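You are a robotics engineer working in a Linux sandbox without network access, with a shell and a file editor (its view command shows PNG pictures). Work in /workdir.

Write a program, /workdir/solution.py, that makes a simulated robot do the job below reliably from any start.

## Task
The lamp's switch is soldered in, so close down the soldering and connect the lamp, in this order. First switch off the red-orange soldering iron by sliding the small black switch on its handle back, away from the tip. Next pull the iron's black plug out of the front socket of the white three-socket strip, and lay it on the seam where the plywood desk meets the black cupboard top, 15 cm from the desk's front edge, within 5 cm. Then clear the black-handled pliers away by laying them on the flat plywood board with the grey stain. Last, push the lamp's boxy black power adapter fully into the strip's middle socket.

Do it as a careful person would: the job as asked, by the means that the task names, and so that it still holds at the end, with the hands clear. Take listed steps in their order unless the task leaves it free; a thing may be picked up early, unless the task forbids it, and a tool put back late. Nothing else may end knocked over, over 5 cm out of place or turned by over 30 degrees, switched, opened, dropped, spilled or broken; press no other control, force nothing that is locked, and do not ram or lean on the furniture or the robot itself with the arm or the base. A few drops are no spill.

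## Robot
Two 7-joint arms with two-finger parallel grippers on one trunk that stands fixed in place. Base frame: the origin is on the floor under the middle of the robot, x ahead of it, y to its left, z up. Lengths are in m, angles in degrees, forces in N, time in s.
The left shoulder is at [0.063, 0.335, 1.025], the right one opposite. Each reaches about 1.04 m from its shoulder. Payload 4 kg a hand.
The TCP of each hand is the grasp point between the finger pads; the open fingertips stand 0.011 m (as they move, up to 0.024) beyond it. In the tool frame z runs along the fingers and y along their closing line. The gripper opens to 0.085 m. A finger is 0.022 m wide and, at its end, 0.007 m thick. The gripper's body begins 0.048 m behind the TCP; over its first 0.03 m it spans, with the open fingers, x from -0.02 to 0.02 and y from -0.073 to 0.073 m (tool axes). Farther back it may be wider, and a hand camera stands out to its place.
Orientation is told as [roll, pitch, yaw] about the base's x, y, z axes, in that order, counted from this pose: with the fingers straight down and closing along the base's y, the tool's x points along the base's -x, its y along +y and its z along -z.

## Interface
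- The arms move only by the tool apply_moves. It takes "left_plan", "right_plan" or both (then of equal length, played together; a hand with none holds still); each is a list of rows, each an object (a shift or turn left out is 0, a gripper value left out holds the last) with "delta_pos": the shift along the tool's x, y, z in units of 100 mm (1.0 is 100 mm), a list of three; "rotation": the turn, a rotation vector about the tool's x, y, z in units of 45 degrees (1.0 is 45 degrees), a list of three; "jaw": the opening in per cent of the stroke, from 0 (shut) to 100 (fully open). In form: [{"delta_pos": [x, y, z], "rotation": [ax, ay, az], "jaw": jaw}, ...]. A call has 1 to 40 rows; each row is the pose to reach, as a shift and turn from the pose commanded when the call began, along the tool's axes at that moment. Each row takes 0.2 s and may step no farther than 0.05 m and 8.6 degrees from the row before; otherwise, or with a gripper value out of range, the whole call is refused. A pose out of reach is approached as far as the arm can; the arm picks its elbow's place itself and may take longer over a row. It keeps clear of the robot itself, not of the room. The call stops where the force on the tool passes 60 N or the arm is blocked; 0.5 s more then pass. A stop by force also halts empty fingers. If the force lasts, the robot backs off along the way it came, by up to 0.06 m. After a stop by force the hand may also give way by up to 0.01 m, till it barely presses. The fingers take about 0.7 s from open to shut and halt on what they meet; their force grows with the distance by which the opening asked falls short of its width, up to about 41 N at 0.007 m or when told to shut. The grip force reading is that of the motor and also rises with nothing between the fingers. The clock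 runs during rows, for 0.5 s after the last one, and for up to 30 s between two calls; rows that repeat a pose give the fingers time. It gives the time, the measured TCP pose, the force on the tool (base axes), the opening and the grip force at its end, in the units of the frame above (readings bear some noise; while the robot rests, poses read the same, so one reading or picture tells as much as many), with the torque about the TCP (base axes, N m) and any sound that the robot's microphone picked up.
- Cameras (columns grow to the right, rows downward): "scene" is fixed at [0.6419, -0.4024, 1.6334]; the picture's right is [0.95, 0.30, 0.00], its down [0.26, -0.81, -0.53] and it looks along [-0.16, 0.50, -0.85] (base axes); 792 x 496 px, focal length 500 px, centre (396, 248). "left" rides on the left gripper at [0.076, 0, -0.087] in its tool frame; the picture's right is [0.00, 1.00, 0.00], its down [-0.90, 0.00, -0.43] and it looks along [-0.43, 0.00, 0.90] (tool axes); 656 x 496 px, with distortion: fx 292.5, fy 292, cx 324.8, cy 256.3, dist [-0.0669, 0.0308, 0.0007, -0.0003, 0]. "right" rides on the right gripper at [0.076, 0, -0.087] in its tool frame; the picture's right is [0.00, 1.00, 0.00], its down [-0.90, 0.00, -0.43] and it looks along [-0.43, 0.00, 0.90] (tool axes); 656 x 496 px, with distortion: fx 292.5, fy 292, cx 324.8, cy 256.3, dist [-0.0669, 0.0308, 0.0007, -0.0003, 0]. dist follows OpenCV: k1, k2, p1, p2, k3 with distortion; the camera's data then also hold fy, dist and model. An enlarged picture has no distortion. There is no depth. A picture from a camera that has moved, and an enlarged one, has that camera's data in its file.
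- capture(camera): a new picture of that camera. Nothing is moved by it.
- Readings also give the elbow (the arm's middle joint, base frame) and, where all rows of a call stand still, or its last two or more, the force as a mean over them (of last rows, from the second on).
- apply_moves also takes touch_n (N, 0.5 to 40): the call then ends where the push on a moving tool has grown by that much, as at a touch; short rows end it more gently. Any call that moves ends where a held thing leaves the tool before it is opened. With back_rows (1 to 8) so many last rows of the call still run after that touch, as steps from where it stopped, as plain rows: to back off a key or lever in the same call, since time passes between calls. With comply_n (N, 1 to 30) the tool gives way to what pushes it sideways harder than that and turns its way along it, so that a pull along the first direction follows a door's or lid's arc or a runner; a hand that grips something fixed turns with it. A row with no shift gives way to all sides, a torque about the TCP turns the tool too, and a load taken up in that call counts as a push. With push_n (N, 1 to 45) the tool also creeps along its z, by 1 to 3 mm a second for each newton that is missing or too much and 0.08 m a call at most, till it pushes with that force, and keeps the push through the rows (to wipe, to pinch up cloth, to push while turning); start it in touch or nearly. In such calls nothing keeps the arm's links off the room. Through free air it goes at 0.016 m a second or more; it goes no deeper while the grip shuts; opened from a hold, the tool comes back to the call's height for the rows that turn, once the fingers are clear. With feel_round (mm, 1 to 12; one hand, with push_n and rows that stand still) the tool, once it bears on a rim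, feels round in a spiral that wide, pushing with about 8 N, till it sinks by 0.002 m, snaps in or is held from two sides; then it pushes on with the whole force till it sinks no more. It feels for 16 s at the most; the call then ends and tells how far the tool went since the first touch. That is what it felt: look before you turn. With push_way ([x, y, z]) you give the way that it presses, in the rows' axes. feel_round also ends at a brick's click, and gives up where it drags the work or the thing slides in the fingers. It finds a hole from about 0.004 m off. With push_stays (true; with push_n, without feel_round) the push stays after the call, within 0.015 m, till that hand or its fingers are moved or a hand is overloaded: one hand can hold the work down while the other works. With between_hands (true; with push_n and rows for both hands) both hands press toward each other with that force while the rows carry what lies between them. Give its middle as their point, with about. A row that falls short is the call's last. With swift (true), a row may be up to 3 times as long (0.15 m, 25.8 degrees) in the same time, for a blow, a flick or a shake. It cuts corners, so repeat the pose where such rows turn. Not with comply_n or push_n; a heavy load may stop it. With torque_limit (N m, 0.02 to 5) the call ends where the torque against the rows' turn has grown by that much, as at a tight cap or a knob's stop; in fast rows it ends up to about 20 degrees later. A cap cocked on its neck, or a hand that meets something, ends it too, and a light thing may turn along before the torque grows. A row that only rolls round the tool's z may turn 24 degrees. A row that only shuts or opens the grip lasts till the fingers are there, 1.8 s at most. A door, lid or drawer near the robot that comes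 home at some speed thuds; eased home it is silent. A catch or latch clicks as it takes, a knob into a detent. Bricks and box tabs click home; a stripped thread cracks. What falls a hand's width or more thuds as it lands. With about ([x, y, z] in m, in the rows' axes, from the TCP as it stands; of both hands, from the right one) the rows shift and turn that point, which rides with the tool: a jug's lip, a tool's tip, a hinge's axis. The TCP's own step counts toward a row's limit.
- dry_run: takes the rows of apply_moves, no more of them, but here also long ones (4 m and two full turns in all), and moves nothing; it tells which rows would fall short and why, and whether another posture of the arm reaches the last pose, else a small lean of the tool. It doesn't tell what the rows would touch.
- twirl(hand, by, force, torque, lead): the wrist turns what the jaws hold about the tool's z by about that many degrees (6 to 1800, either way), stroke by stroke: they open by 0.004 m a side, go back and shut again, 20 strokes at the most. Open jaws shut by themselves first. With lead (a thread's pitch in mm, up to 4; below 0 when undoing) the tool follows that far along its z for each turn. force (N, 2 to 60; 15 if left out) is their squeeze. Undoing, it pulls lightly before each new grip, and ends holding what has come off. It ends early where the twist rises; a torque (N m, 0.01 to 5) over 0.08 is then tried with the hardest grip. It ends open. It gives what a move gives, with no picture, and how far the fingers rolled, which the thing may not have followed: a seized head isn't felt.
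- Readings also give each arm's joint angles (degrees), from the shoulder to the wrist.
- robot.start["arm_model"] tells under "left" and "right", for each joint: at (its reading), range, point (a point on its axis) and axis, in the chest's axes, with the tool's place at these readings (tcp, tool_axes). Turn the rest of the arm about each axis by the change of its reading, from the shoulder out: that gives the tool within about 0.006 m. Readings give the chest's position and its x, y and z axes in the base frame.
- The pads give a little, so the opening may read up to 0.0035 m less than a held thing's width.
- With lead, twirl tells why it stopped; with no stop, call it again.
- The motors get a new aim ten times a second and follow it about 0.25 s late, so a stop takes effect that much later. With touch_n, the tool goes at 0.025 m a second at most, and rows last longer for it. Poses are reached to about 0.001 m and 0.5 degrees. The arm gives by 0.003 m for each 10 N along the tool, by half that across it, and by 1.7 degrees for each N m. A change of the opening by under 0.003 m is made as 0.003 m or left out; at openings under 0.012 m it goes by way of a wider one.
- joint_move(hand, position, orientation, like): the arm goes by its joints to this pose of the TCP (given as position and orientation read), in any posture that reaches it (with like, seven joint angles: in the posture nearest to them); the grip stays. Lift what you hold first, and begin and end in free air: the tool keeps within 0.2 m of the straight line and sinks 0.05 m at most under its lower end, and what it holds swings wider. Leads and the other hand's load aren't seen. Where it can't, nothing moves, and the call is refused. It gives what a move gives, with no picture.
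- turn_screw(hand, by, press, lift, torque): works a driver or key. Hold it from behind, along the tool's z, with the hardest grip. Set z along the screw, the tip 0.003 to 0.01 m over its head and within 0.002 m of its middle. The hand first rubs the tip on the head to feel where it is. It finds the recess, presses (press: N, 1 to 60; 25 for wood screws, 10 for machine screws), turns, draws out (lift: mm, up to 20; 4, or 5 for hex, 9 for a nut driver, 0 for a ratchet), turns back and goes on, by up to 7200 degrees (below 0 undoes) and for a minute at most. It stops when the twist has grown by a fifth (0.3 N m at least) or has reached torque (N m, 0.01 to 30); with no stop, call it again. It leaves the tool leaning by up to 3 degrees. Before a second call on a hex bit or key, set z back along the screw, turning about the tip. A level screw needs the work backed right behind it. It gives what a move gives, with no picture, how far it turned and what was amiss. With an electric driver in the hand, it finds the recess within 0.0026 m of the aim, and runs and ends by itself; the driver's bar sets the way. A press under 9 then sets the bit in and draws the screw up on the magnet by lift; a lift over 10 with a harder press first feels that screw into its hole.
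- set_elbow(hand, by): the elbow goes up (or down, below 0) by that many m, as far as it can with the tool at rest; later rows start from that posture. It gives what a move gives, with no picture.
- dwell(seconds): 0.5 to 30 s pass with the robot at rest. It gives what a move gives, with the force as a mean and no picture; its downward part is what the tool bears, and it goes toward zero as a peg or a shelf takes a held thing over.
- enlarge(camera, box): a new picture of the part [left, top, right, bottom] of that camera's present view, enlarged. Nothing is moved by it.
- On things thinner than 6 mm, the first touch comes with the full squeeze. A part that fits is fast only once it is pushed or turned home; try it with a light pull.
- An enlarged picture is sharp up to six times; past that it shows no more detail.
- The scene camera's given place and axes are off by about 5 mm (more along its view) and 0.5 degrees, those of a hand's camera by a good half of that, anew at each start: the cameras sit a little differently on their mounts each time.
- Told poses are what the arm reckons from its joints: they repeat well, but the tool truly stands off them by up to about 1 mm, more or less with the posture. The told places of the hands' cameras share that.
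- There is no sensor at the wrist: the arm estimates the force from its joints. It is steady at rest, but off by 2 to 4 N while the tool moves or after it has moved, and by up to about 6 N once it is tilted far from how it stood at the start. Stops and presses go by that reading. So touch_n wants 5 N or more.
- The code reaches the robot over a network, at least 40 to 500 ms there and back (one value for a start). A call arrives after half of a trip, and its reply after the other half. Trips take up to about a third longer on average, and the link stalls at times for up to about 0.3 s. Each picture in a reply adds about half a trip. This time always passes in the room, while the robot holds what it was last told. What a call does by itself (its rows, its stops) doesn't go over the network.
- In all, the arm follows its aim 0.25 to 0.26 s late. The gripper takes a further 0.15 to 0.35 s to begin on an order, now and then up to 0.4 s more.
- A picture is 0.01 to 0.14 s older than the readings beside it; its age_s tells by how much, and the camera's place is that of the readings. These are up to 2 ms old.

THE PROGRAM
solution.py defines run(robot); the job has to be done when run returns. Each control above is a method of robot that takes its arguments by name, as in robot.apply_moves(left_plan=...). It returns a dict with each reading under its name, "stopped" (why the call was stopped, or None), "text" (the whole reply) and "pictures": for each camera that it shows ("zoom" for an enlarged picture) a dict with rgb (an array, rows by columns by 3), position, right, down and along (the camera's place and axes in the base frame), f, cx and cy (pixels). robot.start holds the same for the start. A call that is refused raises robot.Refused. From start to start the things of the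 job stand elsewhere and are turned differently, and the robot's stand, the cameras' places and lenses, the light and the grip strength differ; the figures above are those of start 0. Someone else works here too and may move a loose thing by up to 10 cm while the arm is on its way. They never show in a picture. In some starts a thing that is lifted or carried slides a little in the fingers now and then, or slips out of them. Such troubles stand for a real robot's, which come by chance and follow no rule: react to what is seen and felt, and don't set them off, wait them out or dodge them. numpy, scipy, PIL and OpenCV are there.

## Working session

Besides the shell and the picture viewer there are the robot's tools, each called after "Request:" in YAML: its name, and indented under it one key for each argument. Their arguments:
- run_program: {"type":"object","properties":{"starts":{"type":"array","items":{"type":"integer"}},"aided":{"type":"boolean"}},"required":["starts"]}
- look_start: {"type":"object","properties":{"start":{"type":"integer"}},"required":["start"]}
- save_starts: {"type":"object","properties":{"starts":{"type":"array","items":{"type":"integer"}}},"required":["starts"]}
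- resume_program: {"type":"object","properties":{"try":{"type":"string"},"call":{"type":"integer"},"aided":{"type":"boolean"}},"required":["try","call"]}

Start 0 reads:
t: 0.0
left_position: [0.5087, 0.401, 1.0009]
left_orientation: [0.0, 0.0, -0.1]
left_force: [0.0, 0.0, 0.0]
left_wrist_torque: [0.0, 0.0, 0.0]
left_grip_width: 0.0851
left_grip_force: 0.1
left_joint angles: [28.2, 29.7, 59.1, 88.8, -26.0, 76.4, -146.1]
left_elbow: [0.2522, 0.2371, 1.387]
right_position: [0.3762, -0.0136, 1.0185]
right_orientation: [0.0, 0.0, 0.0]
right_force: [0.0, 0.0, 0.0]
right_wrist_torque: [0.0, 0.0, 0.0]
right_grip_width: 0.0851
right_grip_force: 0.0
right_joint angles: [43.3, 20.4, -2.3, 86.5, 0.8, 73.1, 134.3]
right_elbow: [0.1701, -0.2329, 1.4191]
chest position: [0.0001, 0.0001, 1.0248]
chest axes: [[1.0, -0.0002, 0.0], [0.0002, 1.0, 0.0], [0.0, 0.0, 1.0]]
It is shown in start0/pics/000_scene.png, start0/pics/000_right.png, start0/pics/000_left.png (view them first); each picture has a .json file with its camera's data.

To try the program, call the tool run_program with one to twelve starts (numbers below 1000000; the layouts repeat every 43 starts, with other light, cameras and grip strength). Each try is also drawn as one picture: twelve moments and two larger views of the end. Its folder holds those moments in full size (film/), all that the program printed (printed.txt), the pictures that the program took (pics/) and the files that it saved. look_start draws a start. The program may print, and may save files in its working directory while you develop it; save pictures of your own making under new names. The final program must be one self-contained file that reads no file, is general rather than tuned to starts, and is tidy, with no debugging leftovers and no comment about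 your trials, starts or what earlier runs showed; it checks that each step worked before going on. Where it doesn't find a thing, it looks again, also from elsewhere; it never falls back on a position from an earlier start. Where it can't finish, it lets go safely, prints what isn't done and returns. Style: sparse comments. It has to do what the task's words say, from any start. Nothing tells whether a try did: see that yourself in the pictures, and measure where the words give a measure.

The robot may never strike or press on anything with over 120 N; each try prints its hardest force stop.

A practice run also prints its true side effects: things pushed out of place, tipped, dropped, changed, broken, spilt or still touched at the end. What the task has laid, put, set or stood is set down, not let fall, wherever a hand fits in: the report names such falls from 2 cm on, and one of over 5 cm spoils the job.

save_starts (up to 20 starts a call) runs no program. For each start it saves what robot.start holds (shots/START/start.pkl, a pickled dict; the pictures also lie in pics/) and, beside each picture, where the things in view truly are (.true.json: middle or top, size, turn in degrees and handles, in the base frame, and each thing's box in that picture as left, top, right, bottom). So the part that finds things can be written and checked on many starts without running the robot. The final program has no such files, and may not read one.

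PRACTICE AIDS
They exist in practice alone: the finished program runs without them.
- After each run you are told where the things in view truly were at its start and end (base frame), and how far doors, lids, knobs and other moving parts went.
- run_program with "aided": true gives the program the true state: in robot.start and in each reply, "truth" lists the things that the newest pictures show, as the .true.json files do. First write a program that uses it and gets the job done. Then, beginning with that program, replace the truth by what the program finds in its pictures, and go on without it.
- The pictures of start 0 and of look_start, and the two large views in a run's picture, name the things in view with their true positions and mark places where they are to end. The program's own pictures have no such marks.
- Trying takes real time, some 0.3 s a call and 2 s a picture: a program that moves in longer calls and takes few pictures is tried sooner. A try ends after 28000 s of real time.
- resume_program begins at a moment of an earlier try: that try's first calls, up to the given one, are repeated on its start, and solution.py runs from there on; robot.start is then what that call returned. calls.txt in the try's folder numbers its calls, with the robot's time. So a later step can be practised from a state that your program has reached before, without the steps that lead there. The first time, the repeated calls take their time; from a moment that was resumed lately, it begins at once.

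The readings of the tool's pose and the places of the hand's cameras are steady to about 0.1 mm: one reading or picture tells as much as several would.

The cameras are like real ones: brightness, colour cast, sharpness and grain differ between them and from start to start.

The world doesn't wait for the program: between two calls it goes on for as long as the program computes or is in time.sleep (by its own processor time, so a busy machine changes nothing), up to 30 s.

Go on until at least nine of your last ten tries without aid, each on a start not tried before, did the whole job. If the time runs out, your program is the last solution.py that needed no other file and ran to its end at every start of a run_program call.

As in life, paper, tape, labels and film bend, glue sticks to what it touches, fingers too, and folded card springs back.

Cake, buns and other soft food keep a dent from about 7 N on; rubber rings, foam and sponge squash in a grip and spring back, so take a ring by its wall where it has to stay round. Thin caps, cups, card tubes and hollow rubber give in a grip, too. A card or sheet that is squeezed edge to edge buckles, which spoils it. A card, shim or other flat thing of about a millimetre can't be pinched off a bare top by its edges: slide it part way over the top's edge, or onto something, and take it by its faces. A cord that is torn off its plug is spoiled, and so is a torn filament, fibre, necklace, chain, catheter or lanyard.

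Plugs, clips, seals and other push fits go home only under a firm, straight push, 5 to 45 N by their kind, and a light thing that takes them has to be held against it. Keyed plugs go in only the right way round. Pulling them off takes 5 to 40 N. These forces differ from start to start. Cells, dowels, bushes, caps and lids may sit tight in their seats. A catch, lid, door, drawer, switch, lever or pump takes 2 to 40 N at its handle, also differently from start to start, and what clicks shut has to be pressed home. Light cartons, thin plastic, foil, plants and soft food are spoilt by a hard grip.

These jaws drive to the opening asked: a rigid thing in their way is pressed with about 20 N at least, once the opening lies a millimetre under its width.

```bash
cd /workdir; ls -laR . | head -50; for f in start0/pics/*.json; do echo $f; cat $f; echo; done; nproc; python3 -c "import cv2, numpy, scipy; print(cv2.__version__, numpy.__version__, scipy.__version__)"; pip list 2>/dev/null
```

```text
.:
total 16
drwxr-xr-x  4 agent agent 4096 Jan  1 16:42 .
drwxr-xr-x 22 root  root  4096 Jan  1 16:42 ..
drwxr-xr-x  2 agent agent 4096 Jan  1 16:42 pics
drwxr-xr-x  3 agent agent 4096 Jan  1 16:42 start0

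./pics:
total 8
drwxr-xr-x 2 agent agent 4096 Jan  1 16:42 .
drwxr-xr-x 4 agent agent 4096 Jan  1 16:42 ..

./start0:
total 12
drwxr-xr-x 3 agent agent 4096 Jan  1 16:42 .
drwxr-xr-x 4 agent agent 4096 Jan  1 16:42 ..
drwxr-xr-x 2 agent agent 4096 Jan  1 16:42 pics

./start0/pics:
total 1456
drwxr-xr-x 2 agent agent   4096 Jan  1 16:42 .
drwxr-xr-x 3 agent agent   4096 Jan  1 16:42 ..
-rw-r--r-- 1 agent agent    273 Jan  1  1970 000_left.json
-rw-r--r-- 1 agent agent 424462 Jan  1  1970 000_left.png
-rw-r--r-- 1 agent agent    275 Jan  1  1970 000_right.json
-rw-r--r-- 1 agent agent 423301 Jan  1  1970 000_right.png
-rw-r--r-- 1 agent agent    198 Jan  1  1970 000_scene.json
-rw-r--r-- 1 agent agent 615447 Jan  1  1970 000_scene.png
start0/pics/000_left.json
{"position": [0.433, 0.4013, 1.0879], "right": [0.0022, 1.0, -0.0008], "down": [0.903, -0.0016, 0.4298], "along": [0.4298, -0.0017, -0.903], "f": 292.5, "cx": 324.8, "cy": 256.3, "fy": 292.0, "dist": [-0.0669, 0.0308, 0.0007, -0.0003, 0], "model": "radial", "age_s": 0.041}
start0/pics/000_right.json
{"position": [0.2991, -0.0133, 1.105], "right": [0.0014, 1.0, 0.0001], "down": [0.9025, -0.0012, 0.4305], "along": [0.4305, -0.0006, -0.9025], "f": 292.5, "cx": 324.8, "cy": 256.3, "fy": 292.0, "dist": [-0.0669, 0.0308, 0.0007, -0.0003, 0], "model": "radial", "age_s": 0.052}
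start0/pics/000_scene.json
{"position": [0.6419, -0.4024, 1.6334], "right": [0.9529, 0.3033, 0.0], "down": [0.2573, -0.8082, -0.5298], "along": [-0.1607, 0.5048, -0.8481], "f": 499.5, "cx": 396.0, "cy": 248.0, "age_s": 0.046}
2
4.12.0 2.3.5 1.16.1
```

View /workdir/start0/pics/000_scene.png

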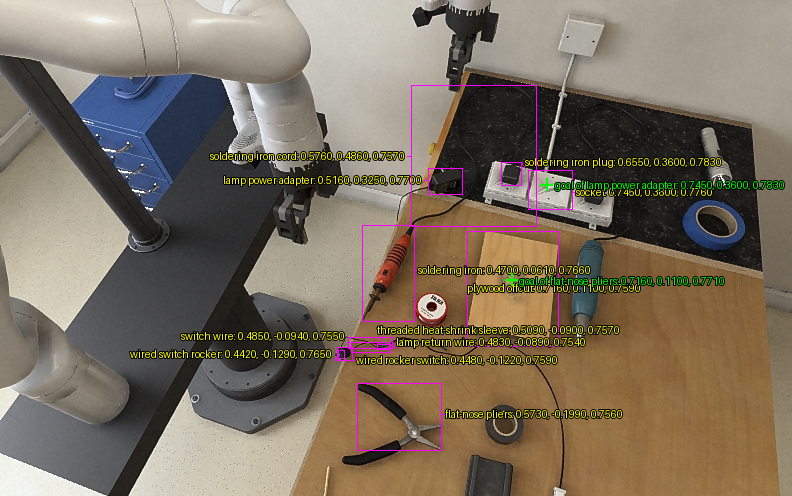

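View /workdir/start0/pics/000_right.png

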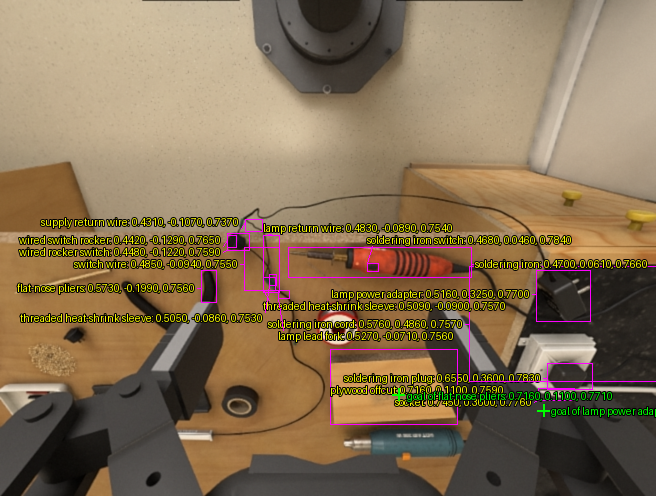

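View /workdir/start0/pics/000_left.png

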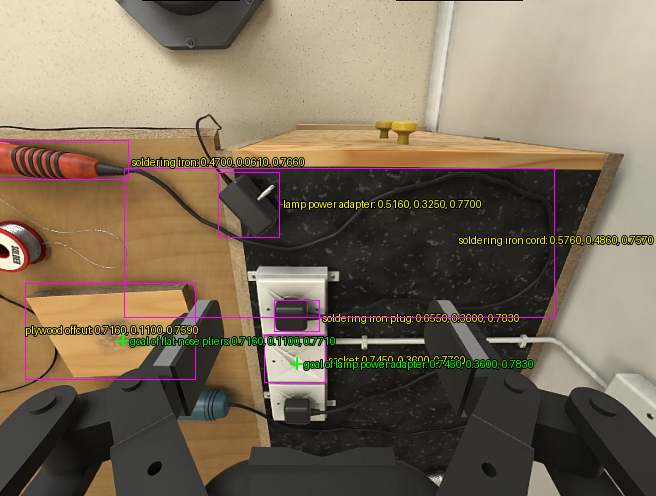

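Request:
save_starts:
  starts: [0,1,2,3,4,5,6,7,8,9,10,11,12,13,14,15,16,17,18,19]

```text
shots/0: start.pkl, pics/000_scene.true.json, pics/000_right.true.json, pics/000_left.true.json
shots/1: start.pkl, pics/000_scene.true.json, pics/000_right.true.json, pics/000_left.true.json
shots/2: start.pkl, pics/000_scene.true.json, pics/000_right.true.json, pics/000_left.true.json
shots/3: start.pkl, pics/000_scene.true.json, pics/000_right.true.json, pics/000_left.true.json
shots/4: start.pkl, pics/000_scene.true.json, pics/000_right.true.json, pics/000_left.true.json
shots/5: start.pkl, pics/000_scene.true.json, pics/000_right.true.json, pics/000_left.true.json
shots/6: start.pkl, pics/000_scene.true.json, pics/000_right.true.json, pics/000_left.true.json
shots/7: start.pkl, pics/000_scene.true.json, pics/000_right.true.json, pics/000_left.true.json
shots/8: start.pkl, pics/000_scene.true.json, pics/000_right.true.json, pics/000_left.true.json
shots/9: start.pkl, pics/000_scene.true.json, pics/000_right.true.json, pics/000_left.true.json
shots/10: start.pkl, pics/000_scene.true.json, pics/000_right.true.json, pics/000_left.true.json
shots/11: start.pkl, pics/000_scene.true.json, pics/000_right.true.json, pics/000_left.true.json
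shots/12: start.pkl, pics/000_scene.true.json, pics/000_right.true.json, pics/000_left.true.json
shots/13: start.pkl, pics/000_scene.true.json, pics/000_right.true.json, pics/000_left.true.json
shots/14: start.pkl, pics/000_scene.true.json, pics/000_right.true.json, pics/000_left.true.json
shots/15: start.pkl, pics/000_scene.true.json, pics/000_right.true.json, pics/000_left.true.json
shots/16: start.pkl, pics/000_scene.true.json, pics/000_right.true.json, pics/000_left.true.json
shots/17: start.pkl, pics/000_scene.true.json, pics/000_right.true.json, pics/000_left.true.json
shots/18: start.pkl, pics/000_scene.true.json, pics/000_right.true.json, pics/000_left.true.json
shots/19: start.pkl, pics/000_scene.true.json, pics/000_right.true.json, pics/000_left.true.json
```

```bash
cd /workdir; ls shots/0 shots/0/pics; for c in scene left right; do python3 -c "
import json
d=json.load(open('shots/0/pics/000_$c.true.json'))
print(type(d))
for x in (d if isinstance(d,list) else d.items()): print(x)
"; done; python3 -c "
import pickle
d=pickle.load(open('shots/0/start.pkl','rb'))
for k,v in d.items():
    if k!='pictures': print(k,v)
print(d['pictures'].keys()); print({k:v for k,v in d['pictures']['left'].items() if k!='rgb'})
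"
```

```text
shots/0:
pics
start.pkl

shots/0/pics:
000_left.json
000_left.png
000_left.true.json
000_right.json
000_right.png
000_right.true.json
000_scene.json
000_scene.png
000_scene.true.json
<class 'dict'>
('time_s', 0.0)
('things', [{'name': 'soldering iron switch', 'centre': [0.468, 0.046, 0.784], 'moves': 'slides', 'axis': [-0.11, -0.99, 0.01], 'now': 0.007, 'shut_open': [0.0, 0.007]}, {'name': 'soldering iron plug', 'centre': [0.655, 0.36, 0.783], 'size': [0.036, 0.04, 0.042], 'yaw': 180.0, 'tilt': 0, 'foot_top_z': [0.762, 0.804], 'box': [501, 162, 521, 185]}, {'name': 'flat-nose pliers', 'centre': [0.573, -0.199, 0.756], 'size': [0.067, 0.168, 0.011], 'yaw': -90.0, 'tilt': 0, 'foot_top_z': [0.75, 0.761], 'box': [357, 383, 441, 450]}, {'name': 'plywood offcut', 'centre': [0.716, 0.11, 0.759], 'size': [0.22, 0.15, 0.018], 'yaw': -86.0, 'tilt': 0, 'foot_top_z': [0.75, 0.768], 'box': [467, 231, 558, 346]}, {'name': 'lamp power adapter', 'centre': [0.516, 0.325, 0.77], 'size': [0.04, 0.062, 0.048], 'yaw': -58.0, 'tilt': 90, 'foot_top_z': [0.75, 0.79], 'box': [428, 168, 462, 194]}, {'name': 'socket', 'centre': [0.745, 0.36, 0.776], 'size': [0.084, 0.084, 0.008], 'yaw': 180.0, 'tilt': 0, 'foot_top_z': [0.772, 0.78], 'box': [528, 170, 572, 209]}, {'name': 'soldering iron cord', 'centre': [0.576, 0.486, 0.757], 'corners': [[0.651, 0.671, 0.753], [0.526, 0.671, 0.753], [0.483, 0.179, 0.764], [0.483, 0.179, 0.764]], 'top_z': 0.795, 'box': [411, 85, 536, 226]}, {'name': 'soldering iron', 'centre': [0.47, 0.061, 0.766], 'size': [0.24, 0.033, 0.033], 'yaw': -96.0, 'tilt': 1, 'foot_top_z': [0.748, 0.784], 'box': [362, 225, 414, 321]}, {'name': 'wired switch rocker', 'centre': [0.442, -0.129, 0.765], 'moves': 'turns', 'axis': [0.81, -0.58, 0.07], 'pivot': [0.443, -0.129, 0.765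], 'now': -8.0, 'shut_open': [-8.0, 8.0], 'box': [338, 350, 344, 358]}, {'name': 'wired rocker switch', 'centre': [0.448, -0.122, 0.759], 'size': [0.023, 0.023, 0.023], 'yaw': -36.0, 'tilt': 55, 'foot_top_z': [0.742, 0.775], 'box': [337, 347, 352, 360]}, {'name': 'lamp return wire', 'centre': [0.483, -0.089, 0.754], 'corners': [[0.521, -0.08, 0.757], [0.523, -0.078, 0.757], [0.439, -0.091, 0.752], [0.439, -0.091, 0.752]], 'top_z': 0.758, 'box': [348, 337, 392, 348]}, {'name': 'switch wire', 'centre': [0.485, -0.094, 0.755], 'corners': [[0.521, -0.077, 0.755], [0.521, -0.077, 0.755], [0.456, -0.116, 0.755], [0.455, -0.119, 0.755]], 'top_z': 0.757, 'box': [351, 342, 390, 352]}, {'name': 'supply return wire', 'centre': [0.431, -0.107, 0.737], 'corners': [[0.435, -0.094, 0.749], [0.435, -0.094, 0.749], [0.426, -0.12, 0.726], [0.428, -0.119, 0.727]], 'top_z': 0.749}, {'name': 'threaded heat-shrink sleeve', 'centre': [0.509, -0.09, 0.757], 'size': [0.021, 0.005, 0.005], 'yaw': -147.0, 'tilt': 13, 'foot_top_z': [0.754, 0.76], 'box': [377, 344, 389, 349]}, {'name': 'threaded heat-shrink sleeve', 'centre': [0.505, -0.086, 0.753], 'size': [0.016, 0.005, 0.005], 'yaw': -164.0, 'tilt': 21, 'foot_top_z': [0.75, 0.756]}, {'name': 'lamp lead fork', 'centre': [0.527, -0.071, 0.756], 'size': [0.018, 0.004, 0.002], 'yaw': -131.0, 'tilt': 1, 'foot_top_z': [0.755, 0.757]}])
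<class 'dict'>
('time_s', 0.0)
('things', [{'name': 'soldering iron switch', 'centre': [0.468, 0.046, 0.784], 'moves': 'slides', 'axis': [-0.11, -0.99, 0.01], 'now': 0.007, 'shut_open': [0.0, 0.007]}, {'name': 'soldering iron plug', 'centre': [0.655, 0.36, 0.783], 'size': [0.036, 0.04, 0.042], 'yaw': 180.0, 'tilt': 0, 'foot_top_z': [0.762, 0.804], 'box': [274, 300, 319, 331]}, {'name': 'flat-nose pliers', 'centre': [0.573, -0.199, 0.756], 'size': [0.067, 0.168, 0.011], 'yaw': -90.0, 'tilt': 0, 'foot_top_z': [0.75, 0.761]}, {'name': 'plywood offcut', 'centre': [0.716, 0.11, 0.759], 'size': [0.22, 0.15, 0.018], 'yaw': -86.0, 'tilt': 0, 'foot_top_z': [0.75, 0.768], 'box': [25, 283, 195, 379]}, {'name': 'lamp power adapter', 'centre': [0.516, 0.325, 0.77], 'size': [0.04, 0.062, 0.048], 'yaw': -58.0, 'tilt': 90, 'foot_top_z': [0.75, 0.79], 'box': [218, 172, 279, 237]}, {'name': 'socket', 'centre': [0.745, 0.36, 0.776], 'size': [0.084, 0.084, 0.008], 'yaw': 180.0, 'tilt': 0, 'foot_top_z': [0.772, 0.78], 'box': [264, 335, 325, 382]}, {'name': 'soldering iron cord', 'centre': [0.576, 0.486, 0.757], 'corners': [[0.651, 0.671, 0.753], [0.526, 0.671, 0.753], [0.483, 0.179, 0.764], [0.483, 0.179, 0.764]], 'top_z': 0.795, 'box': [124, 168, 554, 317]}, {'name': 'soldering iron', 'centre': [0.47, 0.061, 0.766], 'size': [0.24, 0.033, 0.033], 'yaw': -96.0, 'tilt': 1, 'foot_top_z': [0.748, 0.784], 'box': [-14, 140, 128, 179]}, {'name': 'wired switch rocker', 'centre': [0.442, -0.129, 0.765], 'moves': 'turns', 'axis': [0.81, -0.58, 0.07], 'pivot': [0.443, -0.129, 0.765], 'now': -8.0, 'shut_open': [-8.0, 8.0]}, {'name': 'wired rocker switch', 'centre': [0.448, -0.122, 0.759], 'size': [0.023, 0.023, 0.023], 'yaw': -36.0, 'tilt': 55, 'foot_top_z': [0.742, 0.775]}, {'name': 'lamp return wire',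 'centre': [0.483, -0.089, 0.754], 'corners': [[0.521, -0.08, 0.757], [0.523, -0.078, 0.757], [0.439, -0.091, 0.752], [0.439, -0.091, 0.752]], 'top_z': 0.758}, {'name': 'switch wire', 'centre': [0.485, -0.094, 0.755], 'corners': [[0.521, -0.077, 0.755], [0.521, -0.077, 0.755], [0.456, -0.116, 0.755], [0.455, -0.119, 0.755]], 'top_z': 0.757}, {'name': 'supply return wire', 'centre': [0.431, -0.107, 0.737], 'corners': [[0.435, -0.094, 0.749], [0.435, -0.094, 0.749], [0.426, -0.12, 0.726], [0.428, -0.119, 0.727]], 'top_z': 0.749}, {'name': 'threaded heat-shrink sleeve', 'centre': [0.509, -0.09, 0.757], 'size': [0.021, 0.005, 0.005], 'yaw': -147.0, 'tilt': 13, 'foot_top_z': [0.754, 0.76]}, {'name': 'threaded heat-shrink sleeve', 'centre': [0.505, -0.086, 0.753], 'size': [0.016, 0.005, 0.005], 'yaw': -164.0, 'tilt': 21, 'foot_top_z': [0.75, 0.756]}, {'name': 'lamp lead fork', 'centre': [0.527, -0.071, 0.756], 'size': [0.018, 0.004, 0.002], 'yaw': -131.0, 'tilt': 1, 'foot_top_z': [0.755, 0.757]}])
<class 'dict'>
('time_s', 0.0)
('things', [{'name': 'soldering iron switch', 'centre': [0.468, 0.046, 0.784], 'moves': 'slides', 'axis': [-0.11, -0.99, 0.01], 'now': 0.007, 'shut_open': [0.0, 0.007], 'box': [367, 263, 378, 271]}, {'name': 'soldering iron plug', 'centre': [0.655, 0.36, 0.783], 'size': [0.036, 0.04, 0.042], 'yaw': 180.0, 'tilt': 0, 'foot_top_z': [0.762, 0.804], 'box': [547, 363, 592, 389]}, {'name': 'flat-nose pliers', 'centre': [0.573, -0.199, 0.756], 'size': [0.067, 0.168, 0.011], 'yaw': -90.0, 'tilt': 0, 'foot_top_z': [0.75, 0.761], 'box': [201, 270, 216, 302]}, {'name': 'plywood offcut', 'centre': [0.716, 0.11, 0.759], 'size': [0.22, 0.15, 0.018], 'yaw': -86.0, 'tilt': 0, 'foot_top_z': [0.75, 0.768], 'box': [330, 349, 457, 424]}, {'name': 'lamp power adapter', 'centre':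 [0.516, 0.325, 0.77], 'size': [0.04, 0.062, 0.048], 'yaw': -58.0, 'tilt': 90, 'foot_top_z': [0.75, 0.79], 'box': [536, 270, 590, 321]}, {'name': 'socket', 'centre': [0.745, 0.36, 0.776], 'size': [0.084, 0.084, 0.008], 'yaw': 180.0, 'tilt': 0, 'foot_top_z': [0.772, 0.78], 'box': [538, 388, 574, 400]}, {'name': 'soldering iron cord', 'centre': [0.576, 0.486, 0.757], 'corners': [[0.651, 0.671, 0.753], [0.526, 0.671, 0.753], [0.483, 0.179, 0.764], [0.483, 0.179, 0.764]], 'top_z': 0.795, 'box': [469, 266, 664, 381]}, {'name': 'soldering iron', 'centre': [0.47, 0.061, 0.766], 'size': [0.24, 0.033, 0.033], 'yaw': -96.0, 'tilt': 1, 'foot_top_z': [0.748, 0.784], 'box': [288, 247, 471, 277]}, {'name': 'wired switch rocker', 'centre': [0.442, -0.129, 0.765], 'moves': 'turns', 'axis': [0.81, -0.58, 0.07], 'pivot': [0.443, -0.129, 0.765], 'now': -8.0, 'shut_open': [-8.0, 8.0], 'box': [227, 235, 236, 247]}, {'name': 'wired rocker switch', 'centre': [0.448, -0.122, 0.759], 'size': [0.023, 0.023, 0.023], 'yaw': -36.0, 'tilt': 55, 'foot_top_z': [0.742, 0.775], 'box': [227, 233, 249, 250]}, {'name': 'lamp return wire', 'centre': [0.483, -0.089, 0.754], 'corners': [[0.521, -0.08, 0.757], [0.523, -0.078, 0.757], [0.439, -0.091, 0.752], [0.439, -0.091, 0.752]], 'top_z': 0.758, 'box': [263, 235, 279, 292]}, {'name': 'switch wire', 'centre': [0.485, -0.094, 0.755], 'corners': [[0.521, -0.077, 0.755], [0.521, -0.077, 0.755], [0.456, -0.116, 0.755], [0.455, -0.119, 0.755]], 'top_z': 0.757, 'box': [244, 247, 279, 290]}, {'name': 'supply return wire', 'centre': [0.431, -0.107, 0.737], 'corners': [[0.435, -0.094, 0.749], [0.435, -0.094, 0.749], [0.426, -0.12, 0.726], [0.428, -0.119, 0.727]], 'top_z': 0.749, 'box': [245, 219, 262, 231]}, {'name': 'threaded heat-shrink sleeve', 'centre': [0.509, -0.09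, 0.757], 'size': [0.021, 0.005, 0.005], 'yaw': -147.0, 'tilt': 13, 'foot_top_z': [0.754, 0.76], 'box': [263, 277, 275, 290]}, {'name': 'threaded heat-shrink sleeve', 'centre': [0.505, -0.086, 0.753], 'size': [0.016, 0.005, 0.005], 'yaw': -164.0, 'tilt': 21, 'foot_top_z': [0.75, 0.756], 'box': [269, 274, 276, 285]}, {'name': 'lamp lead fork', 'centre': [0.527, -0.071, 0.756], 'size': [0.018, 0.004, 0.002], 'yaw': -131.0, 'tilt': 1, 'foot_top_z': [0.755, 0.757], 'box': [278, 290, 289, 298]}])
stopped None
text t: 0.0
left_position: [0.5087, 0.401, 1.0009]
left_orientation: [0.0, 0.0, -0.1]
left_force: [0.0, 0.0, 0.0]
left_wrist_torque: [0.0, 0.0, 0.0]
left_grip_width: 0.0851
left_grip_force: 0.1
left_joint angles: [28.2, 29.7, 59.1, 88.8, -26.0, 76.4, -146.1]
left_elbow: [0.2522, 0.2371, 1.387]
right_position: [0.3762, -0.0136, 1.0185]
right_orientation: [0.0, 0.0, 0.0]
right_force: [0.0, 0.0, 0.0]
right_wrist_torque: [0.0, 0.0, 0.0]
right_grip_width: 0.0851
right_grip_force: 0.0
right_joint angles: [43.3, 20.4, -2.3, 86.5, 0.8, 73.1, 134.3]
right_elbow: [0.1701, -0.2329, 1.4191]
chest position: [0.0001, 0.0001, 1.0248]
chest axes: [[1.0, -0.0002, 0.0], [0.0002, 1.0, 0.0], [0.0, 0.0, 1.0]]
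t 0.0
left_position [0.5087, 0.401, 1.0009]
left_orientation [0.0, 0.0, -0.1]
left_force [0.0, 0.0, 0.0]
left_wrist_torque [0.0, 0.0, 0.0]
left_grip_width 0.0851
left_grip_force 0.1
left_joint angles [28.2, 29.7, 59.1, 88.8, -26.0, 76.4, -146.1]
left_elbow [0.2522, 0.2371, 1.387]
right_position [0.3762, -0.0136, 1.0185]
right_orientation [0.0, 0.0, 0.0]
right_force [0.0, 0.0, 0.0]
right_wrist_torque [0.0, 0.0, 0.0]
right_grip_width 0.0851
right_grip_force 0.0
right_joint angles [43.3, 20.4, -2.3, 86.5, 0.8, 73.1, 134.3]
right_elbow [0.1701, -0.2329, 1.4191]
chest position [0.0001, 0.0001, 1.0248]
chest axes [[1.0, -0.0002, 0.0], [0.0002, 1.0, 0.0], [0.0, 0.0, 1.0]]
arm_model {'left': {'at': [28.2, 29.73, 59.08, 88.79, -25.96, 76.36, -146.15], 'range': [[-175.0, 175.0], [-126.0, 126.0], [-175.0, 175.0], [2.0, 145.0], [-175.0, 175.0], [-117.0, 117.0], [-175.0, 175.0]], 'point': [[0.06, 0.33, -0.1284], [0.0625, 0.3347, 0.0], [0.1575, 0.2911, 0.1827], [0.2521, 0.2366, 0.3627], [0.4231, 0.3441, 0.3107], [0.5087, 0.4012, 0.2856], [0.5087, 0.401, 0.1182]], 'axis': [[0.0, 0.0, -1.0], [0.4725, 0.8813, 0.0], [0.4371, -0.2343, 0.8684], [-0.4138, 0.8048, 0.4255], [0.8076, 0.5402, -0.2365], [-0.556, 0.8312, 0.0002], [-0.0007, -0.0002, -1.0]], 'slides': [False, False, False, False, False, False, False], 'tcp': [0.5086, 0.401, -0.0239], 'tool_axes': [[-1.0, 0.0014, 0.0007], [0.0014, 1.0, -0.0002], [-0.0007, -0.0002, -1.0]]}, 'right': {'at': [43.26, 20.43, -2.3, 86.46, 0.83, 73.1, 134.32], 'range': [[-175.0, 175.0], [-126.0, 126.0], [-175.0, 175.0], [2.0, 145.0], [-175.0, 175.0], [-117.0, 117.0], [-175.0, 175.0]], 'point': [[0.06, -0.33, -0.1284], [0.0637, -0.3339, 0.0], [0.1215, -0.2882, 0.1971], [0.1705, -0.2334, 0.3944], [0.3053, -0.0863, 0.3339], [0.3761, -0.0137, 0.3032], [0.3759,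 -0.0135, 0.1357]], 'axis': [[0.0, 0.0, 1.0], [-0.6854, 0.7282, 0.0], [-0.2542, -0.2393, -0.9371], [-0.7122, 0.7018, 0.014], [-0.6688, -0.6844, 0.2903], [-0.7152, 0.6989, 0.0002], [-0.0001, -0.0004, 1.0]], 'slides': [False, False, False, False, False, False, False], 'tcp': [0.376, -0.0134, -0.0063], 'tool_axes': [[-1.0, 0.0003, -0.0001], [0.0003, 1.0, 0.0004], [0.0001, 0.0004, -1.0]]}}
dict_keys(['scene', 'right', 'left'])
{'position': array([0.433 , 0.4013, 1.0879]), 'right': array([ 2.2e-03,  1.0e+00, -8.0e-04]), 'down': array([ 0.903 , -0.0016,  0.4298]), 'along': array([ 0.4298, -0.0017, -0.903 ]), 'f': 292.5, 'cx': 324.8, 'cy': 256.3, 'fy': 292.0, 'dist': array([-0.0669,  0.0308,  0.0007, -0.0003,  0.    ]), 'model': 'radial', 'age_s': 0.041}
```

Request:
save_starts:
  starts: [20,21,22,23,24,25,26,27,28,29,30,31,32,33,34,35,36,37,38,39]

```text
shots/20: start.pkl, pics/000_scene.true.json, pics/000_right.true.json, pics/000_left.true.json
shots/21: start.pkl, pics/000_scene.true.json, pics/000_right.true.json, pics/000_left.true.json
shots/22: start.pkl, pics/000_scene.true.json, pics/000_right.true.json, pics/000_left.true.json
shots/23: start.pkl, pics/000_scene.true.json, pics/000_right.true.json, pics/000_left.true.json
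shots/24: start.pkl, pics/000_scene.true.json, pics/000_right.true.json, pics/000_left.true.json
shots/25: start.pkl, pics/000_scene.true.json, pics/000_right.true.json, pics/000_left.true.json
shots/26: start.pkl, pics/000_scene.true.json, pics/000_right.true.json, pics/000_left.true.json
shots/27: start.pkl, pics/000_scene.true.json, pics/000_right.true.json, pics/000_left.true.json
shots/28: start.pkl, pics/000_scene.true.json, pics/000_right.true.json, pics/000_left.true.json
shots/29: start.pkl, pics/000_scene.true.json, pics/000_right.true.json, pics/000_left.true.json
shots/30: start.pkl, pics/000_scene.true.json, pics/000_right.true.json, pics/000_left.true.json
shots/31: start.pkl, pics/000_scene.true.json, pics/000_right.true.json, pics/000_left.true.json
shots/32: start.pkl, pics/000_scene.true.json, pics/000_right.true.json, pics/000_left.true.json
shots/33: start.pkl, pics/000_scene.true.json, pics/000_right.true.json, pics/000_left.true.json
shots/34: start.pkl, pics/000_scene.true.json, pics/000_right.true.json, pics/000_left.true.json
shots/35: start.pkl, pics/000_scene.true.json, pics/000_right.true.json, pics/000_left.true.json
shots/36: start.pkl, pics/000_scene.true.json, pics/000_right.true.json, pics/000_left.true.json
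shots/37: start.pkl, pics/000_scene.true.json, pics/000_right.true.json, pics/000_left.true.json
shots/38: start.pkl, pics/000_scene.true.json, pics/000_right.true.json, pics/000_left.true.json
shots/39: start.pkl, pics/000_scene.true.json, pics/000_right.true.json, pics/000_left.true.json
```

```bash
cd /workdir; mkdir -p dev; cat > dev/tab.py <<'E'
import json,pickle
for s in range(40):
    d=json.load(open(f'shots/{s}/pics/000_scene.true.json'))
    T={}
    for c in ['scene','left','right']:
        for t in json.load(open(f'shots/{s}/pics/000_{c}.true.json'))['things']: T[t['name']]=t
    st=pickle.load(open(f'shots/{s}/start.pkl','rb'))
    def f(n):
        t=T.get(n)
        if not t: return n+':none'
        return f"{t['centre']} y{t.get('yaw')} t{t.get('tilt')}"
    print(s,'iron',f('soldering iron'),'sw',T['soldering iron switch']['centre'],T['soldering iron switch']['axis'],'plug',f('soldering iron plug'),'sock',f('socket'))
    print('    pli',f('flat-nose pliers'),'board',f('plywood offcut'),'adap',f('lamp power adapter'), 'L',st['left_position'],'R',st['right_position'], st['pictures']['scene']['position'])
E
python3 dev/tab.py
```

```text
0 iron [0.47, 0.061, 0.766] y-96.0 t1 sw [0.468, 0.046, 0.784] [-0.11, -0.99, 0.01] plug [0.655, 0.36, 0.783] y180.0 t0 sock [0.745, 0.36, 0.776] y180.0 t0
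    pli [0.573, -0.199, 0.756] y-90.0 t0 board [0.716, 0.11, 0.759] y-86.0 t0 adap [0.516, 0.325, 0.77] y-58.0 t90 L [0.5087, 0.401, 1.0009] R [0.3762, -0.0136, 1.0185] [ 0.6419 -0.4024  1.6334]
1 iron soldering iron:none sw [0.518, -0.004, 0.784] [-0.11, -0.99, 0.01] plug [0.705, 0.31, 0.783] y180.0 t0 sock [0.795, 0.31, 0.776] y180.0 t0
    pli [0.623, -0.249, 0.756] y-90.0 t0 board [0.772, 0.076, 0.759] y-86.0 t0 adap [0.566, 0.275, 0.77] y-58.0 t90 L [0.4724, 0.2687, 1.0514] R [0.4411, -0.129, 1.085] [ 1.12   -0.0865  1.5736]
2 iron soldering iron:none sw [0.518, -0.054, 0.784] [-0.11, -0.99, 0.01] plug [0.705, 0.26, 0.783] y-180.0 t0 sock [0.795, 0.26, 0.776] y180.0 t0
    pli [0.624, -0.299, 0.756] y-90.0 t0 board [0.78, 0.02, 0.759] y-90.0 t0 adap [0.566, 0.225, 0.77] y-58.0 t90 L [0.394, 0.2369, 1.09] R [0.499, -0.3353, 0.9833] [1.0922 0.3031 1.5192]
3 iron [0.52, 0.061, 0.766] y-96.0 t1 sw [0.518, 0.046, 0.784] [-0.11, -0.99, 0.01] plug [0.705, 0.36, 0.783] y180.0 t0 sock [0.795, 0.36, 0.776] y180.0 t0
    pli [0.623, -0.199, 0.756] y-90.0 t0 board [0.78, 0.12, 0.759] y-90.0 t0 adap [0.566, 0.325, 0.77] y-58.0 t90 L [0.522, 0.3481, 1.0337] R [0.3751, -0.032, 1.0572] [ 1.2902 -0.081   1.374 ]
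4 iron [0.42, 0.061, 0.766] y-96.0 t1 sw [0.418, 0.046, 0.784] [-0.11, -0.99, 0.01] plug [0.605, 0.36, 0.783] y-180.0 t0 sock [0.695, 0.36, 0.776] y180.0 t0
    pli [0.524, -0.199, 0.756] y-90.0 t0 board [0.68, 0.12, 0.759] y-90.0 t0 adap [0.466, 0.325, 0.77] y-58.0 t90 L [0.4401, 0.3187, 1.0943] R [0.3757, -0.0193, 1.0599] [ 0.9839 -0.4288  1.4231]
5 iron [0.52, 0.011, 0.766] y-96.0 t1 sw [0.518, -0.004, 0.784] [-0.11, -0.99, 0.01] plug [0.705, 0.31, 0.783] y180.0 t0 sock [0.795, 0.31, 0.776] y180.0 t0
    pli [0.623, -0.249, 0.756] y-90.0 t0 board [0.78, 0.07, 0.759] y-90.0 t0 adap [0.566, 0.275, 0.77] y-58.0 t90 L [0.4694, 0.2736, 1.0678] R [0.4539, -0.0738, 1.0407] [ 1.0214 -0.2927  1.5828]
6 iron soldering iron:none sw [0.468, -0.054, 0.784] [-0.11, -0.99, 0.01] plug [0.655, 0.26, 0.783] y-180.0 t0 sock [0.745, 0.26, 0.776] y180.0 t0
    pli [0.574, -0.299, 0.756] y-90.0 t0 board [0.73, 0.02, 0.759] y-90.0 t0 adap [0.516, 0.225, 0.77] y-58.0 t90 L [0.1686, 0.3289, 0.9834] R [0.1689, -0.3286, 0.9832] [ 1.0237 -0.0212  1.6646]
7 iron soldering iron:none sw [0.418, -0.004, 0.784] [-0.11, -0.99, 0.01] plug [0.605, 0.31, 0.783] y180.0 t0 sock [0.695, 0.31, 0.776] y180.0 t0
    pli [0.523, -0.249, 0.756] y-90.0 t0 board [0.68, 0.07, 0.759] y-90.0 t0 adap [0.466, 0.275, 0.77] y-58.0 t90 L [0.4752, 0.41, 1.0618] R [0.5284, -0.1249, 1.0174] [ 0.9836 -0.4721  1.3601]
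8 iron soldering iron:none sw [0.468, 0.046, 0.784] [-0.11, -0.99, 0.01] plug [0.655, 0.36, 0.783] y180.0 t0 sock [0.745, 0.36, 0.776] y180.0 t0
    pli [0.573, -0.199, 0.756] y-90.0 t0 board [0.73, 0.12, 0.759] y-90.0 t0 adap [0.516, 0.325, 0.77] y-58.0 t90 L [0.4698, 0.4155, 1.0946] R [0.4531, -0.0769, 1.0437] [ 0.9225 -0.5055  1.8982]
9 iron [0.47, 0.011, 0.766] y-96.0 t1 sw [0.468, -0.004, 0.784] [-0.11, -0.99, 0.01] plug [0.655, 0.31, 0.783] y180.0 t0 sock [0.745, 0.31, 0.776] y180.0 t0
    pli [0.573, -0.249, 0.756] y-90.0 t0 board [0.73, 0.07, 0.759] y-90.0 t0 adap [0.516, 0.275, 0.77] y-58.0 t90 L [0.5242, 0.3446, 1.0287] R [0.4479, -0.1034, 1.0809] [ 0.8575 -0.9538  1.533 ]Traceback (most recent call last):
  File "/workdir/dev/tab.py", line 12, in <module>
    print(s,'iron',f('soldering iron'),'sw',T['soldering iron switch']['centre'],T['soldering iron switch']['axis'],'plug',f('soldering iron plug'),'sock',f('socket'))
                                            ~^^^^^^^^^^^^^^^^^^^^^^^^^
KeyError: 'soldering iron switch'
```

```bash
cd /workdir; cat > dev/mont.py <<'E'
import sys,pickle,cv2,numpy as np
cam=sys.argv[1]; ss=[int(x) for x in sys.argv[3:]]
ims=[]
for s in ss:
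    st=pickle.load(open(f'shots/{s}/start.pkl','rb'))
    im=st['pictures'][cam]['rgb'][:,:,::-1].copy()
    cv2.putText(im,str(s),(5,25),0,0.8,(0,0,255),2)
    ims.append(im)
while len(ims)%2: ims.append(ims[0]*0)
cv2.imwrite(sys.argv[2],np.vstack([np.hstack(ims[i:i+2]) for i in range(0,len(ims),2)]))
E
python3 dev/mont.py scene dev/m1.png 0 1 2 3 4 5; python3 dev/mont.py left dev/m2.png 0 1 2 3 4 5
```

```text
(no output)
```

```bash
cd /workdir; cat > dev/tab.py <<'E'
import json,pickle
for s in range(40):
    T={}
    for c in ['scene','left','right']:
        for t in json.load(open(f'shots/{s}/pics/000_{c}.true.json'))['things']: T[t['name']]=t
    st=pickle.load(open(f'shots/{s}/start.pkl','rb'))
    def f(n):
        t=T.get(n)
        if not t: return 'none'
        return f"{t['centre']} y{t.get('yaw')} t{t.get('tilt')}".replace(', ',',')
    print(s,'ir',f('soldering iron'),'sw',f('soldering iron switch')[:20],'pl',f('soldering iron plug'),'pli',f('flat-nose pliers'),'bd',f('plywood offcut'),'ad',f('lamp power adapter'))
E
python3 dev/tab.py
```

```text
0 ir [0.47,0.061,0.766] y-96.0 t1 sw [0.468,0.046,0.784]  pl [0.655,0.36,0.783] y180.0 t0 pli [0.573,-0.199,0.756] y-90.0 t0 bd [0.716,0.11,0.759] y-86.0 t0 ad [0.516,0.325,0.77] y-58.0 t90
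1 ir none sw [0.518,-0.004,0.784] pl [0.705,0.31,0.783] y180.0 t0 pli [0.623,-0.249,0.756] y-90.0 t0 bd [0.772,0.076,0.759] y-86.0 t0 ad [0.566,0.275,0.77] y-58.0 t90
2 ir none sw [0.518,-0.054,0.784] pl [0.705,0.26,0.783] y-180.0 t0 pli [0.624,-0.299,0.756] y-90.0 t0 bd [0.78,0.02,0.759] y-90.0 t0 ad [0.566,0.225,0.77] y-58.0 t90
3 ir [0.52,0.061,0.766] y-96.0 t1 sw [0.518,0.046,0.784]  pl [0.705,0.36,0.783] y180.0 t0 pli [0.623,-0.199,0.756] y-90.0 t0 bd [0.78,0.12,0.759] y-90.0 t0 ad [0.566,0.325,0.77] y-58.0 t90
4 ir [0.42,0.061,0.766] y-96.0 t1 sw [0.418,0.046,0.784]  pl [0.605,0.36,0.783] y-180.0 t0 pli [0.524,-0.199,0.756] y-90.0 t0 bd [0.68,0.12,0.759] y-90.0 t0 ad [0.466,0.325,0.77] y-58.0 t90
5 ir [0.52,0.011,0.766] y-96.0 t1 sw [0.518,-0.004,0.784] pl [0.705,0.31,0.783] y180.0 t0 pli [0.623,-0.249,0.756] y-90.0 t0 bd [0.78,0.07,0.759] y-90.0 t0 ad [0.566,0.275,0.77] y-58.0 t90
6 ir none sw [0.468,-0.054,0.784] pl [0.655,0.26,0.783] y-180.0 t0 pli [0.574,-0.299,0.756] y-90.0 t0 bd [0.73,0.02,0.759] y-90.0 t0 ad [0.516,0.225,0.77] y-58.0 t90
7 ir none sw [0.418,-0.004,0.784] pl [0.605,0.31,0.783] y180.0 t0 pli [0.523,-0.249,0.756] y-90.0 t0 bd [0.68,0.07,0.759] y-90.0 t0 ad [0.466,0.275,0.77] y-58.0 t90
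8 ir none sw [0.468,0.046,0.784]  pl [0.655,0.36,0.783] y180.0 t0 pli [0.573,-0.199,0.756] y-90.0 t0 bd [0.73,0.12,0.759] y-90.0 t0 ad [0.516,0.325,0.77] y-58.0 t90
9 ir [0.47,0.011,0.766] y-96.0 t1 sw [0.468,-0.004,0.784] pl [0.655,0.31,0.783] y180.0 t0 pli [0.573,-0.249,0.756] y-90.0 t0 bd [0.73,0.07,0.759] y-90.0 t0 ad [0.516,0.275,0.77] y-58.0 t90
10 ir none sw none pl [0.705,0.26,0.783] y-180.0 t0 pli [0.624,-0.299,0.756] y-90.0 t0 bd [0.78,0.02,0.759] y-90.0 t0 ad [0.566,0.225,0.77] y-58.0 t90
11 ir [0.52,0.061,0.766] y-96.0 t1 sw [0.518,0.046,0.784]  pl [0.705,0.36,0.783] y-180.0 t0 pli [0.624,-0.199,0.756] y-90.0 t0 bd [0.78,0.12,0.759] y-90.0 t0 ad [0.566,0.325,0.77] y-58.0 t90
12 ir [0.42,0.061,0.766] y-96.0 t1 sw [0.418,0.046,0.784]  pl [0.605,0.36,0.783] y180.0 t0 pli [0.523,-0.199,0.756] y-90.0 t0 bd [0.68,0.12,0.759] y-90.0 t0 ad [0.466,0.325,0.77] y-58.0 t90
13 ir [0.52,0.011,0.766] y-96.0 t1 sw [0.518,-0.004,0.784] pl [0.705,0.31,0.783] y-180.0 t0 pli [0.624,-0.249,0.756] y-90.0 t0 bd [0.78,0.07,0.759] y-90.0 t0 ad [0.566,0.275,0.77] y-58.0 t90
14 ir none sw [0.468,-0.054,0.784] pl [0.655,0.26,0.783] y-180.0 t0 pli [0.574,-0.299,0.756] y-90.0 t0 bd [0.73,0.02,0.759] y-90.0 t0 ad [0.516,0.225,0.77] y-58.0 t90
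15 ir [0.42,0.011,0.766] y-96.0 t1 sw [0.418,-0.004,0.784] pl [0.605,0.31,0.783] y-180.0 t0 pli [0.524,-0.249,0.756] y-90.0 t0 bd [0.68,0.07,0.759] y-90.0 t0 ad [0.466,0.275,0.77] y-58.0 t90
16 ir none sw [0.468,0.046,0.784]  pl [0.655,0.36,0.783] y-180.0 t0 pli [0.574,-0.199,0.756] y-90.0 t0 bd [0.73,0.12,0.759] y-90.0 t0 ad [0.516,0.325,0.77] y-58.0 t90
17 ir [0.47,0.011,0.766] y-96.0 t1 sw [0.468,-0.004,0.784] pl [0.655,0.31,0.783] y180.0 t0 pli [0.573,-0.249,0.756] y-90.0 t0 bd [0.73,0.07,0.759] y-90.0 t0 ad [0.516,0.275,0.77] y-58.0 t90
18 ir [0.42,0.061,0.766] y-96.0 t1 sw [0.418,0.046,0.784]  pl [0.605,0.36,0.783] y180.0 t0 pli [0.523,-0.199,0.756] y-90.0 t0 bd [0.68,0.12,0.759] y-90.0 t0 ad [0.466,0.325,0.77] y-58.0 t90
19 ir [0.52,0.011,0.766] y-96.0 t1 sw [0.518,-0.004,0.784] pl [0.705,0.31,0.783] y180.0 t0 pli [0.623,-0.249,0.756] y-90.0 t0 bd [0.78,0.07,0.759] y-90.0 t0 ad [0.566,0.275,0.77] y-58.0 t90
20 ir none sw [0.468,-0.054,0.784] pl [0.655,0.26,0.783] y-180.0 t0 pli [0.574,-0.299,0.756] y-90.0 t0 bd [0.73,0.02,0.759] y-90.0 t0 ad [0.516,0.225,0.77] y-58.0 t90
21 ir none sw [0.418,-0.004,0.784] pl [0.605,0.31,0.783] y180.0 t0 pli [0.523,-0.249,0.756] y-90.0 t0 bd [0.68,0.07,0.759] y-90.0 t0 ad [0.466,0.275,0.77] y-58.0 t90
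22 ir [0.47,0.061,0.766] y-96.0 t1 sw [0.468,0.046,0.784]  pl [0.655,0.36,0.783] y180.0 t0 pli [0.573,-0.199,0.756] y-90.0 t0 bd [0.73,0.12,0.759] y-90.0 t0 ad [0.516,0.325,0.77] y-58.0 t90
23 ir [0.47,0.011,0.766] y-96.0 t1 sw [0.468,-0.004,0.784] pl [0.655,0.31,0.783] y-180.0 t0 pli [0.574,-0.249,0.756] y-90.0 t0 bd [0.73,0.07,0.759] y-90.0 t0 ad [0.516,0.275,0.77] y-58.0 t90
24 ir none sw [0.418,0.046,0.784]  pl [0.605,0.36,0.783] y180.0 t0 pli [0.523,-0.199,0.756] y-90.0 t0 bd [0.68,0.12,0.759] y-90.0 t0 ad [0.466,0.325,0.77] y-58.0 t90
25 ir [0.52,0.011,0.766] y-96.0 t1 sw [0.518,-0.004,0.784] pl [0.705,0.31,0.783] y180.0 t0 pli [0.623,-0.249,0.756] y-90.0 t0 bd [0.78,0.07,0.759] y-90.0 t0 ad [0.566,0.275,0.77] y-58.0 t90
26 ir none sw [0.468,-0.054,0.784] pl [0.655,0.26,0.783] y-180.0 t0 pli [0.574,-0.299,0.756] y-90.0 t0 bd [0.73,0.02,0.759] y-90.0 t0 ad [0.516,0.225,0.77] y-58.0 t90
27 ir [0.42,0.011,0.766] y-96.0 t1 sw [0.418,-0.004,0.784] pl [0.605,0.31,0.783] y180.0 t0 pli [0.523,-0.249,0.756] y-90.0 t0 bd [0.68,0.07,0.759] y-90.0 t0 ad [0.466,0.275,0.77] y-58.0 t90
28 ir none sw [0.468,0.046,0.784]  pl [0.655,0.36,0.783] y-180.0 t0 pli [0.574,-0.199,0.756] y-90.0 t0 bd [0.73,0.12,0.759] y-90.0 t0 ad [0.516,0.325,0.77] y-58.0 t90
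29 ir [0.47,0.011,0.766] y-96.0 t1 sw [0.468,-0.004,0.784] pl [0.655,0.31,0.783] y180.0 t0 pli [0.573,-0.249,0.756] y-90.0 t0 bd [0.73,0.07,0.759] y-90.0 t0 ad [0.516,0.275,0.77] y-58.0 t90
30 ir none sw [0.468,-0.054,0.784] pl [0.655,0.26,0.783] y-180.0 t0 pli [0.574,-0.299,0.756] y-90.0 t0 bd [0.73,0.02,0.759] y-90.0 t0 ad [0.516,0.225,0.77] y-58.0 t90
31 ir [0.42,0.011,0.766] y-96.0 t1 sw [0.418,-0.004,0.784] pl [0.605,0.31,0.783] y180.0 t0 pli [0.523,-0.249,0.756] y-90.0 t0 bd [0.68,0.07,0.759] y-90.0 t0 ad [0.466,0.275,0.77] y-58.0 t90
32 ir none sw [0.468,0.046,0.784]  pl [0.655,0.36,0.783] y180.0 t0 pli [0.573,-0.199,0.756] y-90.0 t0 bd [0.73,0.12,0.759] y-90.0 t0 ad [0.516,0.325,0.77] y-58.0 t90
33 ir [0.47,0.011,0.766] y-96.0 t1 sw [0.468,-0.004,0.784] pl [0.655,0.31,0.783] y180.0 t0 pli [0.573,-0.249,0.756] y-90.0 t0 bd [0.73,0.07,0.759] y-90.0 t0 ad [0.516,0.275,0.77] y-58.0 t90
34 ir [0.42,0.011,0.766] y-96.0 t1 sw [0.418,-0.004,0.784] pl [0.605,0.31,0.783] y180.0 t0 pli [0.523,-0.249,0.756] y-90.0 t0 bd [0.68,0.07,0.759] y-90.0 t0 ad [0.466,0.275,0.77] y-58.0 t90
35 ir [0.47,0.061,0.766] y-96.0 t1 sw [0.468,0.046,0.784]  pl [0.655,0.36,0.783] y180.0 t0 pli [0.573,-0.199,0.756] y-90.0 t0 bd [0.73,0.12,0.759] y-90.0 t0 ad [0.516,0.325,0.77] y-58.0 t90
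36 ir [0.47,0.011,0.766] y-96.0 t1 sw [0.468,-0.004,0.784] pl [0.655,0.31,0.783] y180.0 t0 pli [0.573,-0.249,0.756] y-90.0 t0 bd [0.73,0.07,0.759] y-90.0 t0 ad [0.516,0.275,0.77] y-58.0 t90
37 ir [0.42,0.011,0.766] y-96.0 t1 sw [0.418,-0.004,0.784] pl [0.605,0.31,0.783] y-180.0 t0 pli [0.524,-0.249,0.756] y-90.0 t0 bd [0.68,0.07,0.759] y-90.0 t0 ad [0.466,0.275,0.77] y-58.0 t90
38 ir [0.47,0.061,0.766] y-96.0 t1 sw [0.468,0.046,0.784]  pl [0.655,0.36,0.783] y180.0 t0 pli [0.573,-0.199,0.756] y-90.0 t0 bd [0.73,0.12,0.759] y-90.0 t0 ad [0.516,0.325,0.77] y-58.0 t90
39 ir [0.47,0.011,0.766] y-96.0 t1 sw [0.468,-0.004,0.784] pl [0.655,0.31,0.783] y-180.0 t0 pli [0.574,-0.249,0.756] y-90.0 t0 bd [0.73,0.07,0.759] y-90.0 t0 ad [0.516,0.275,0.77] y-58.0 t90
```

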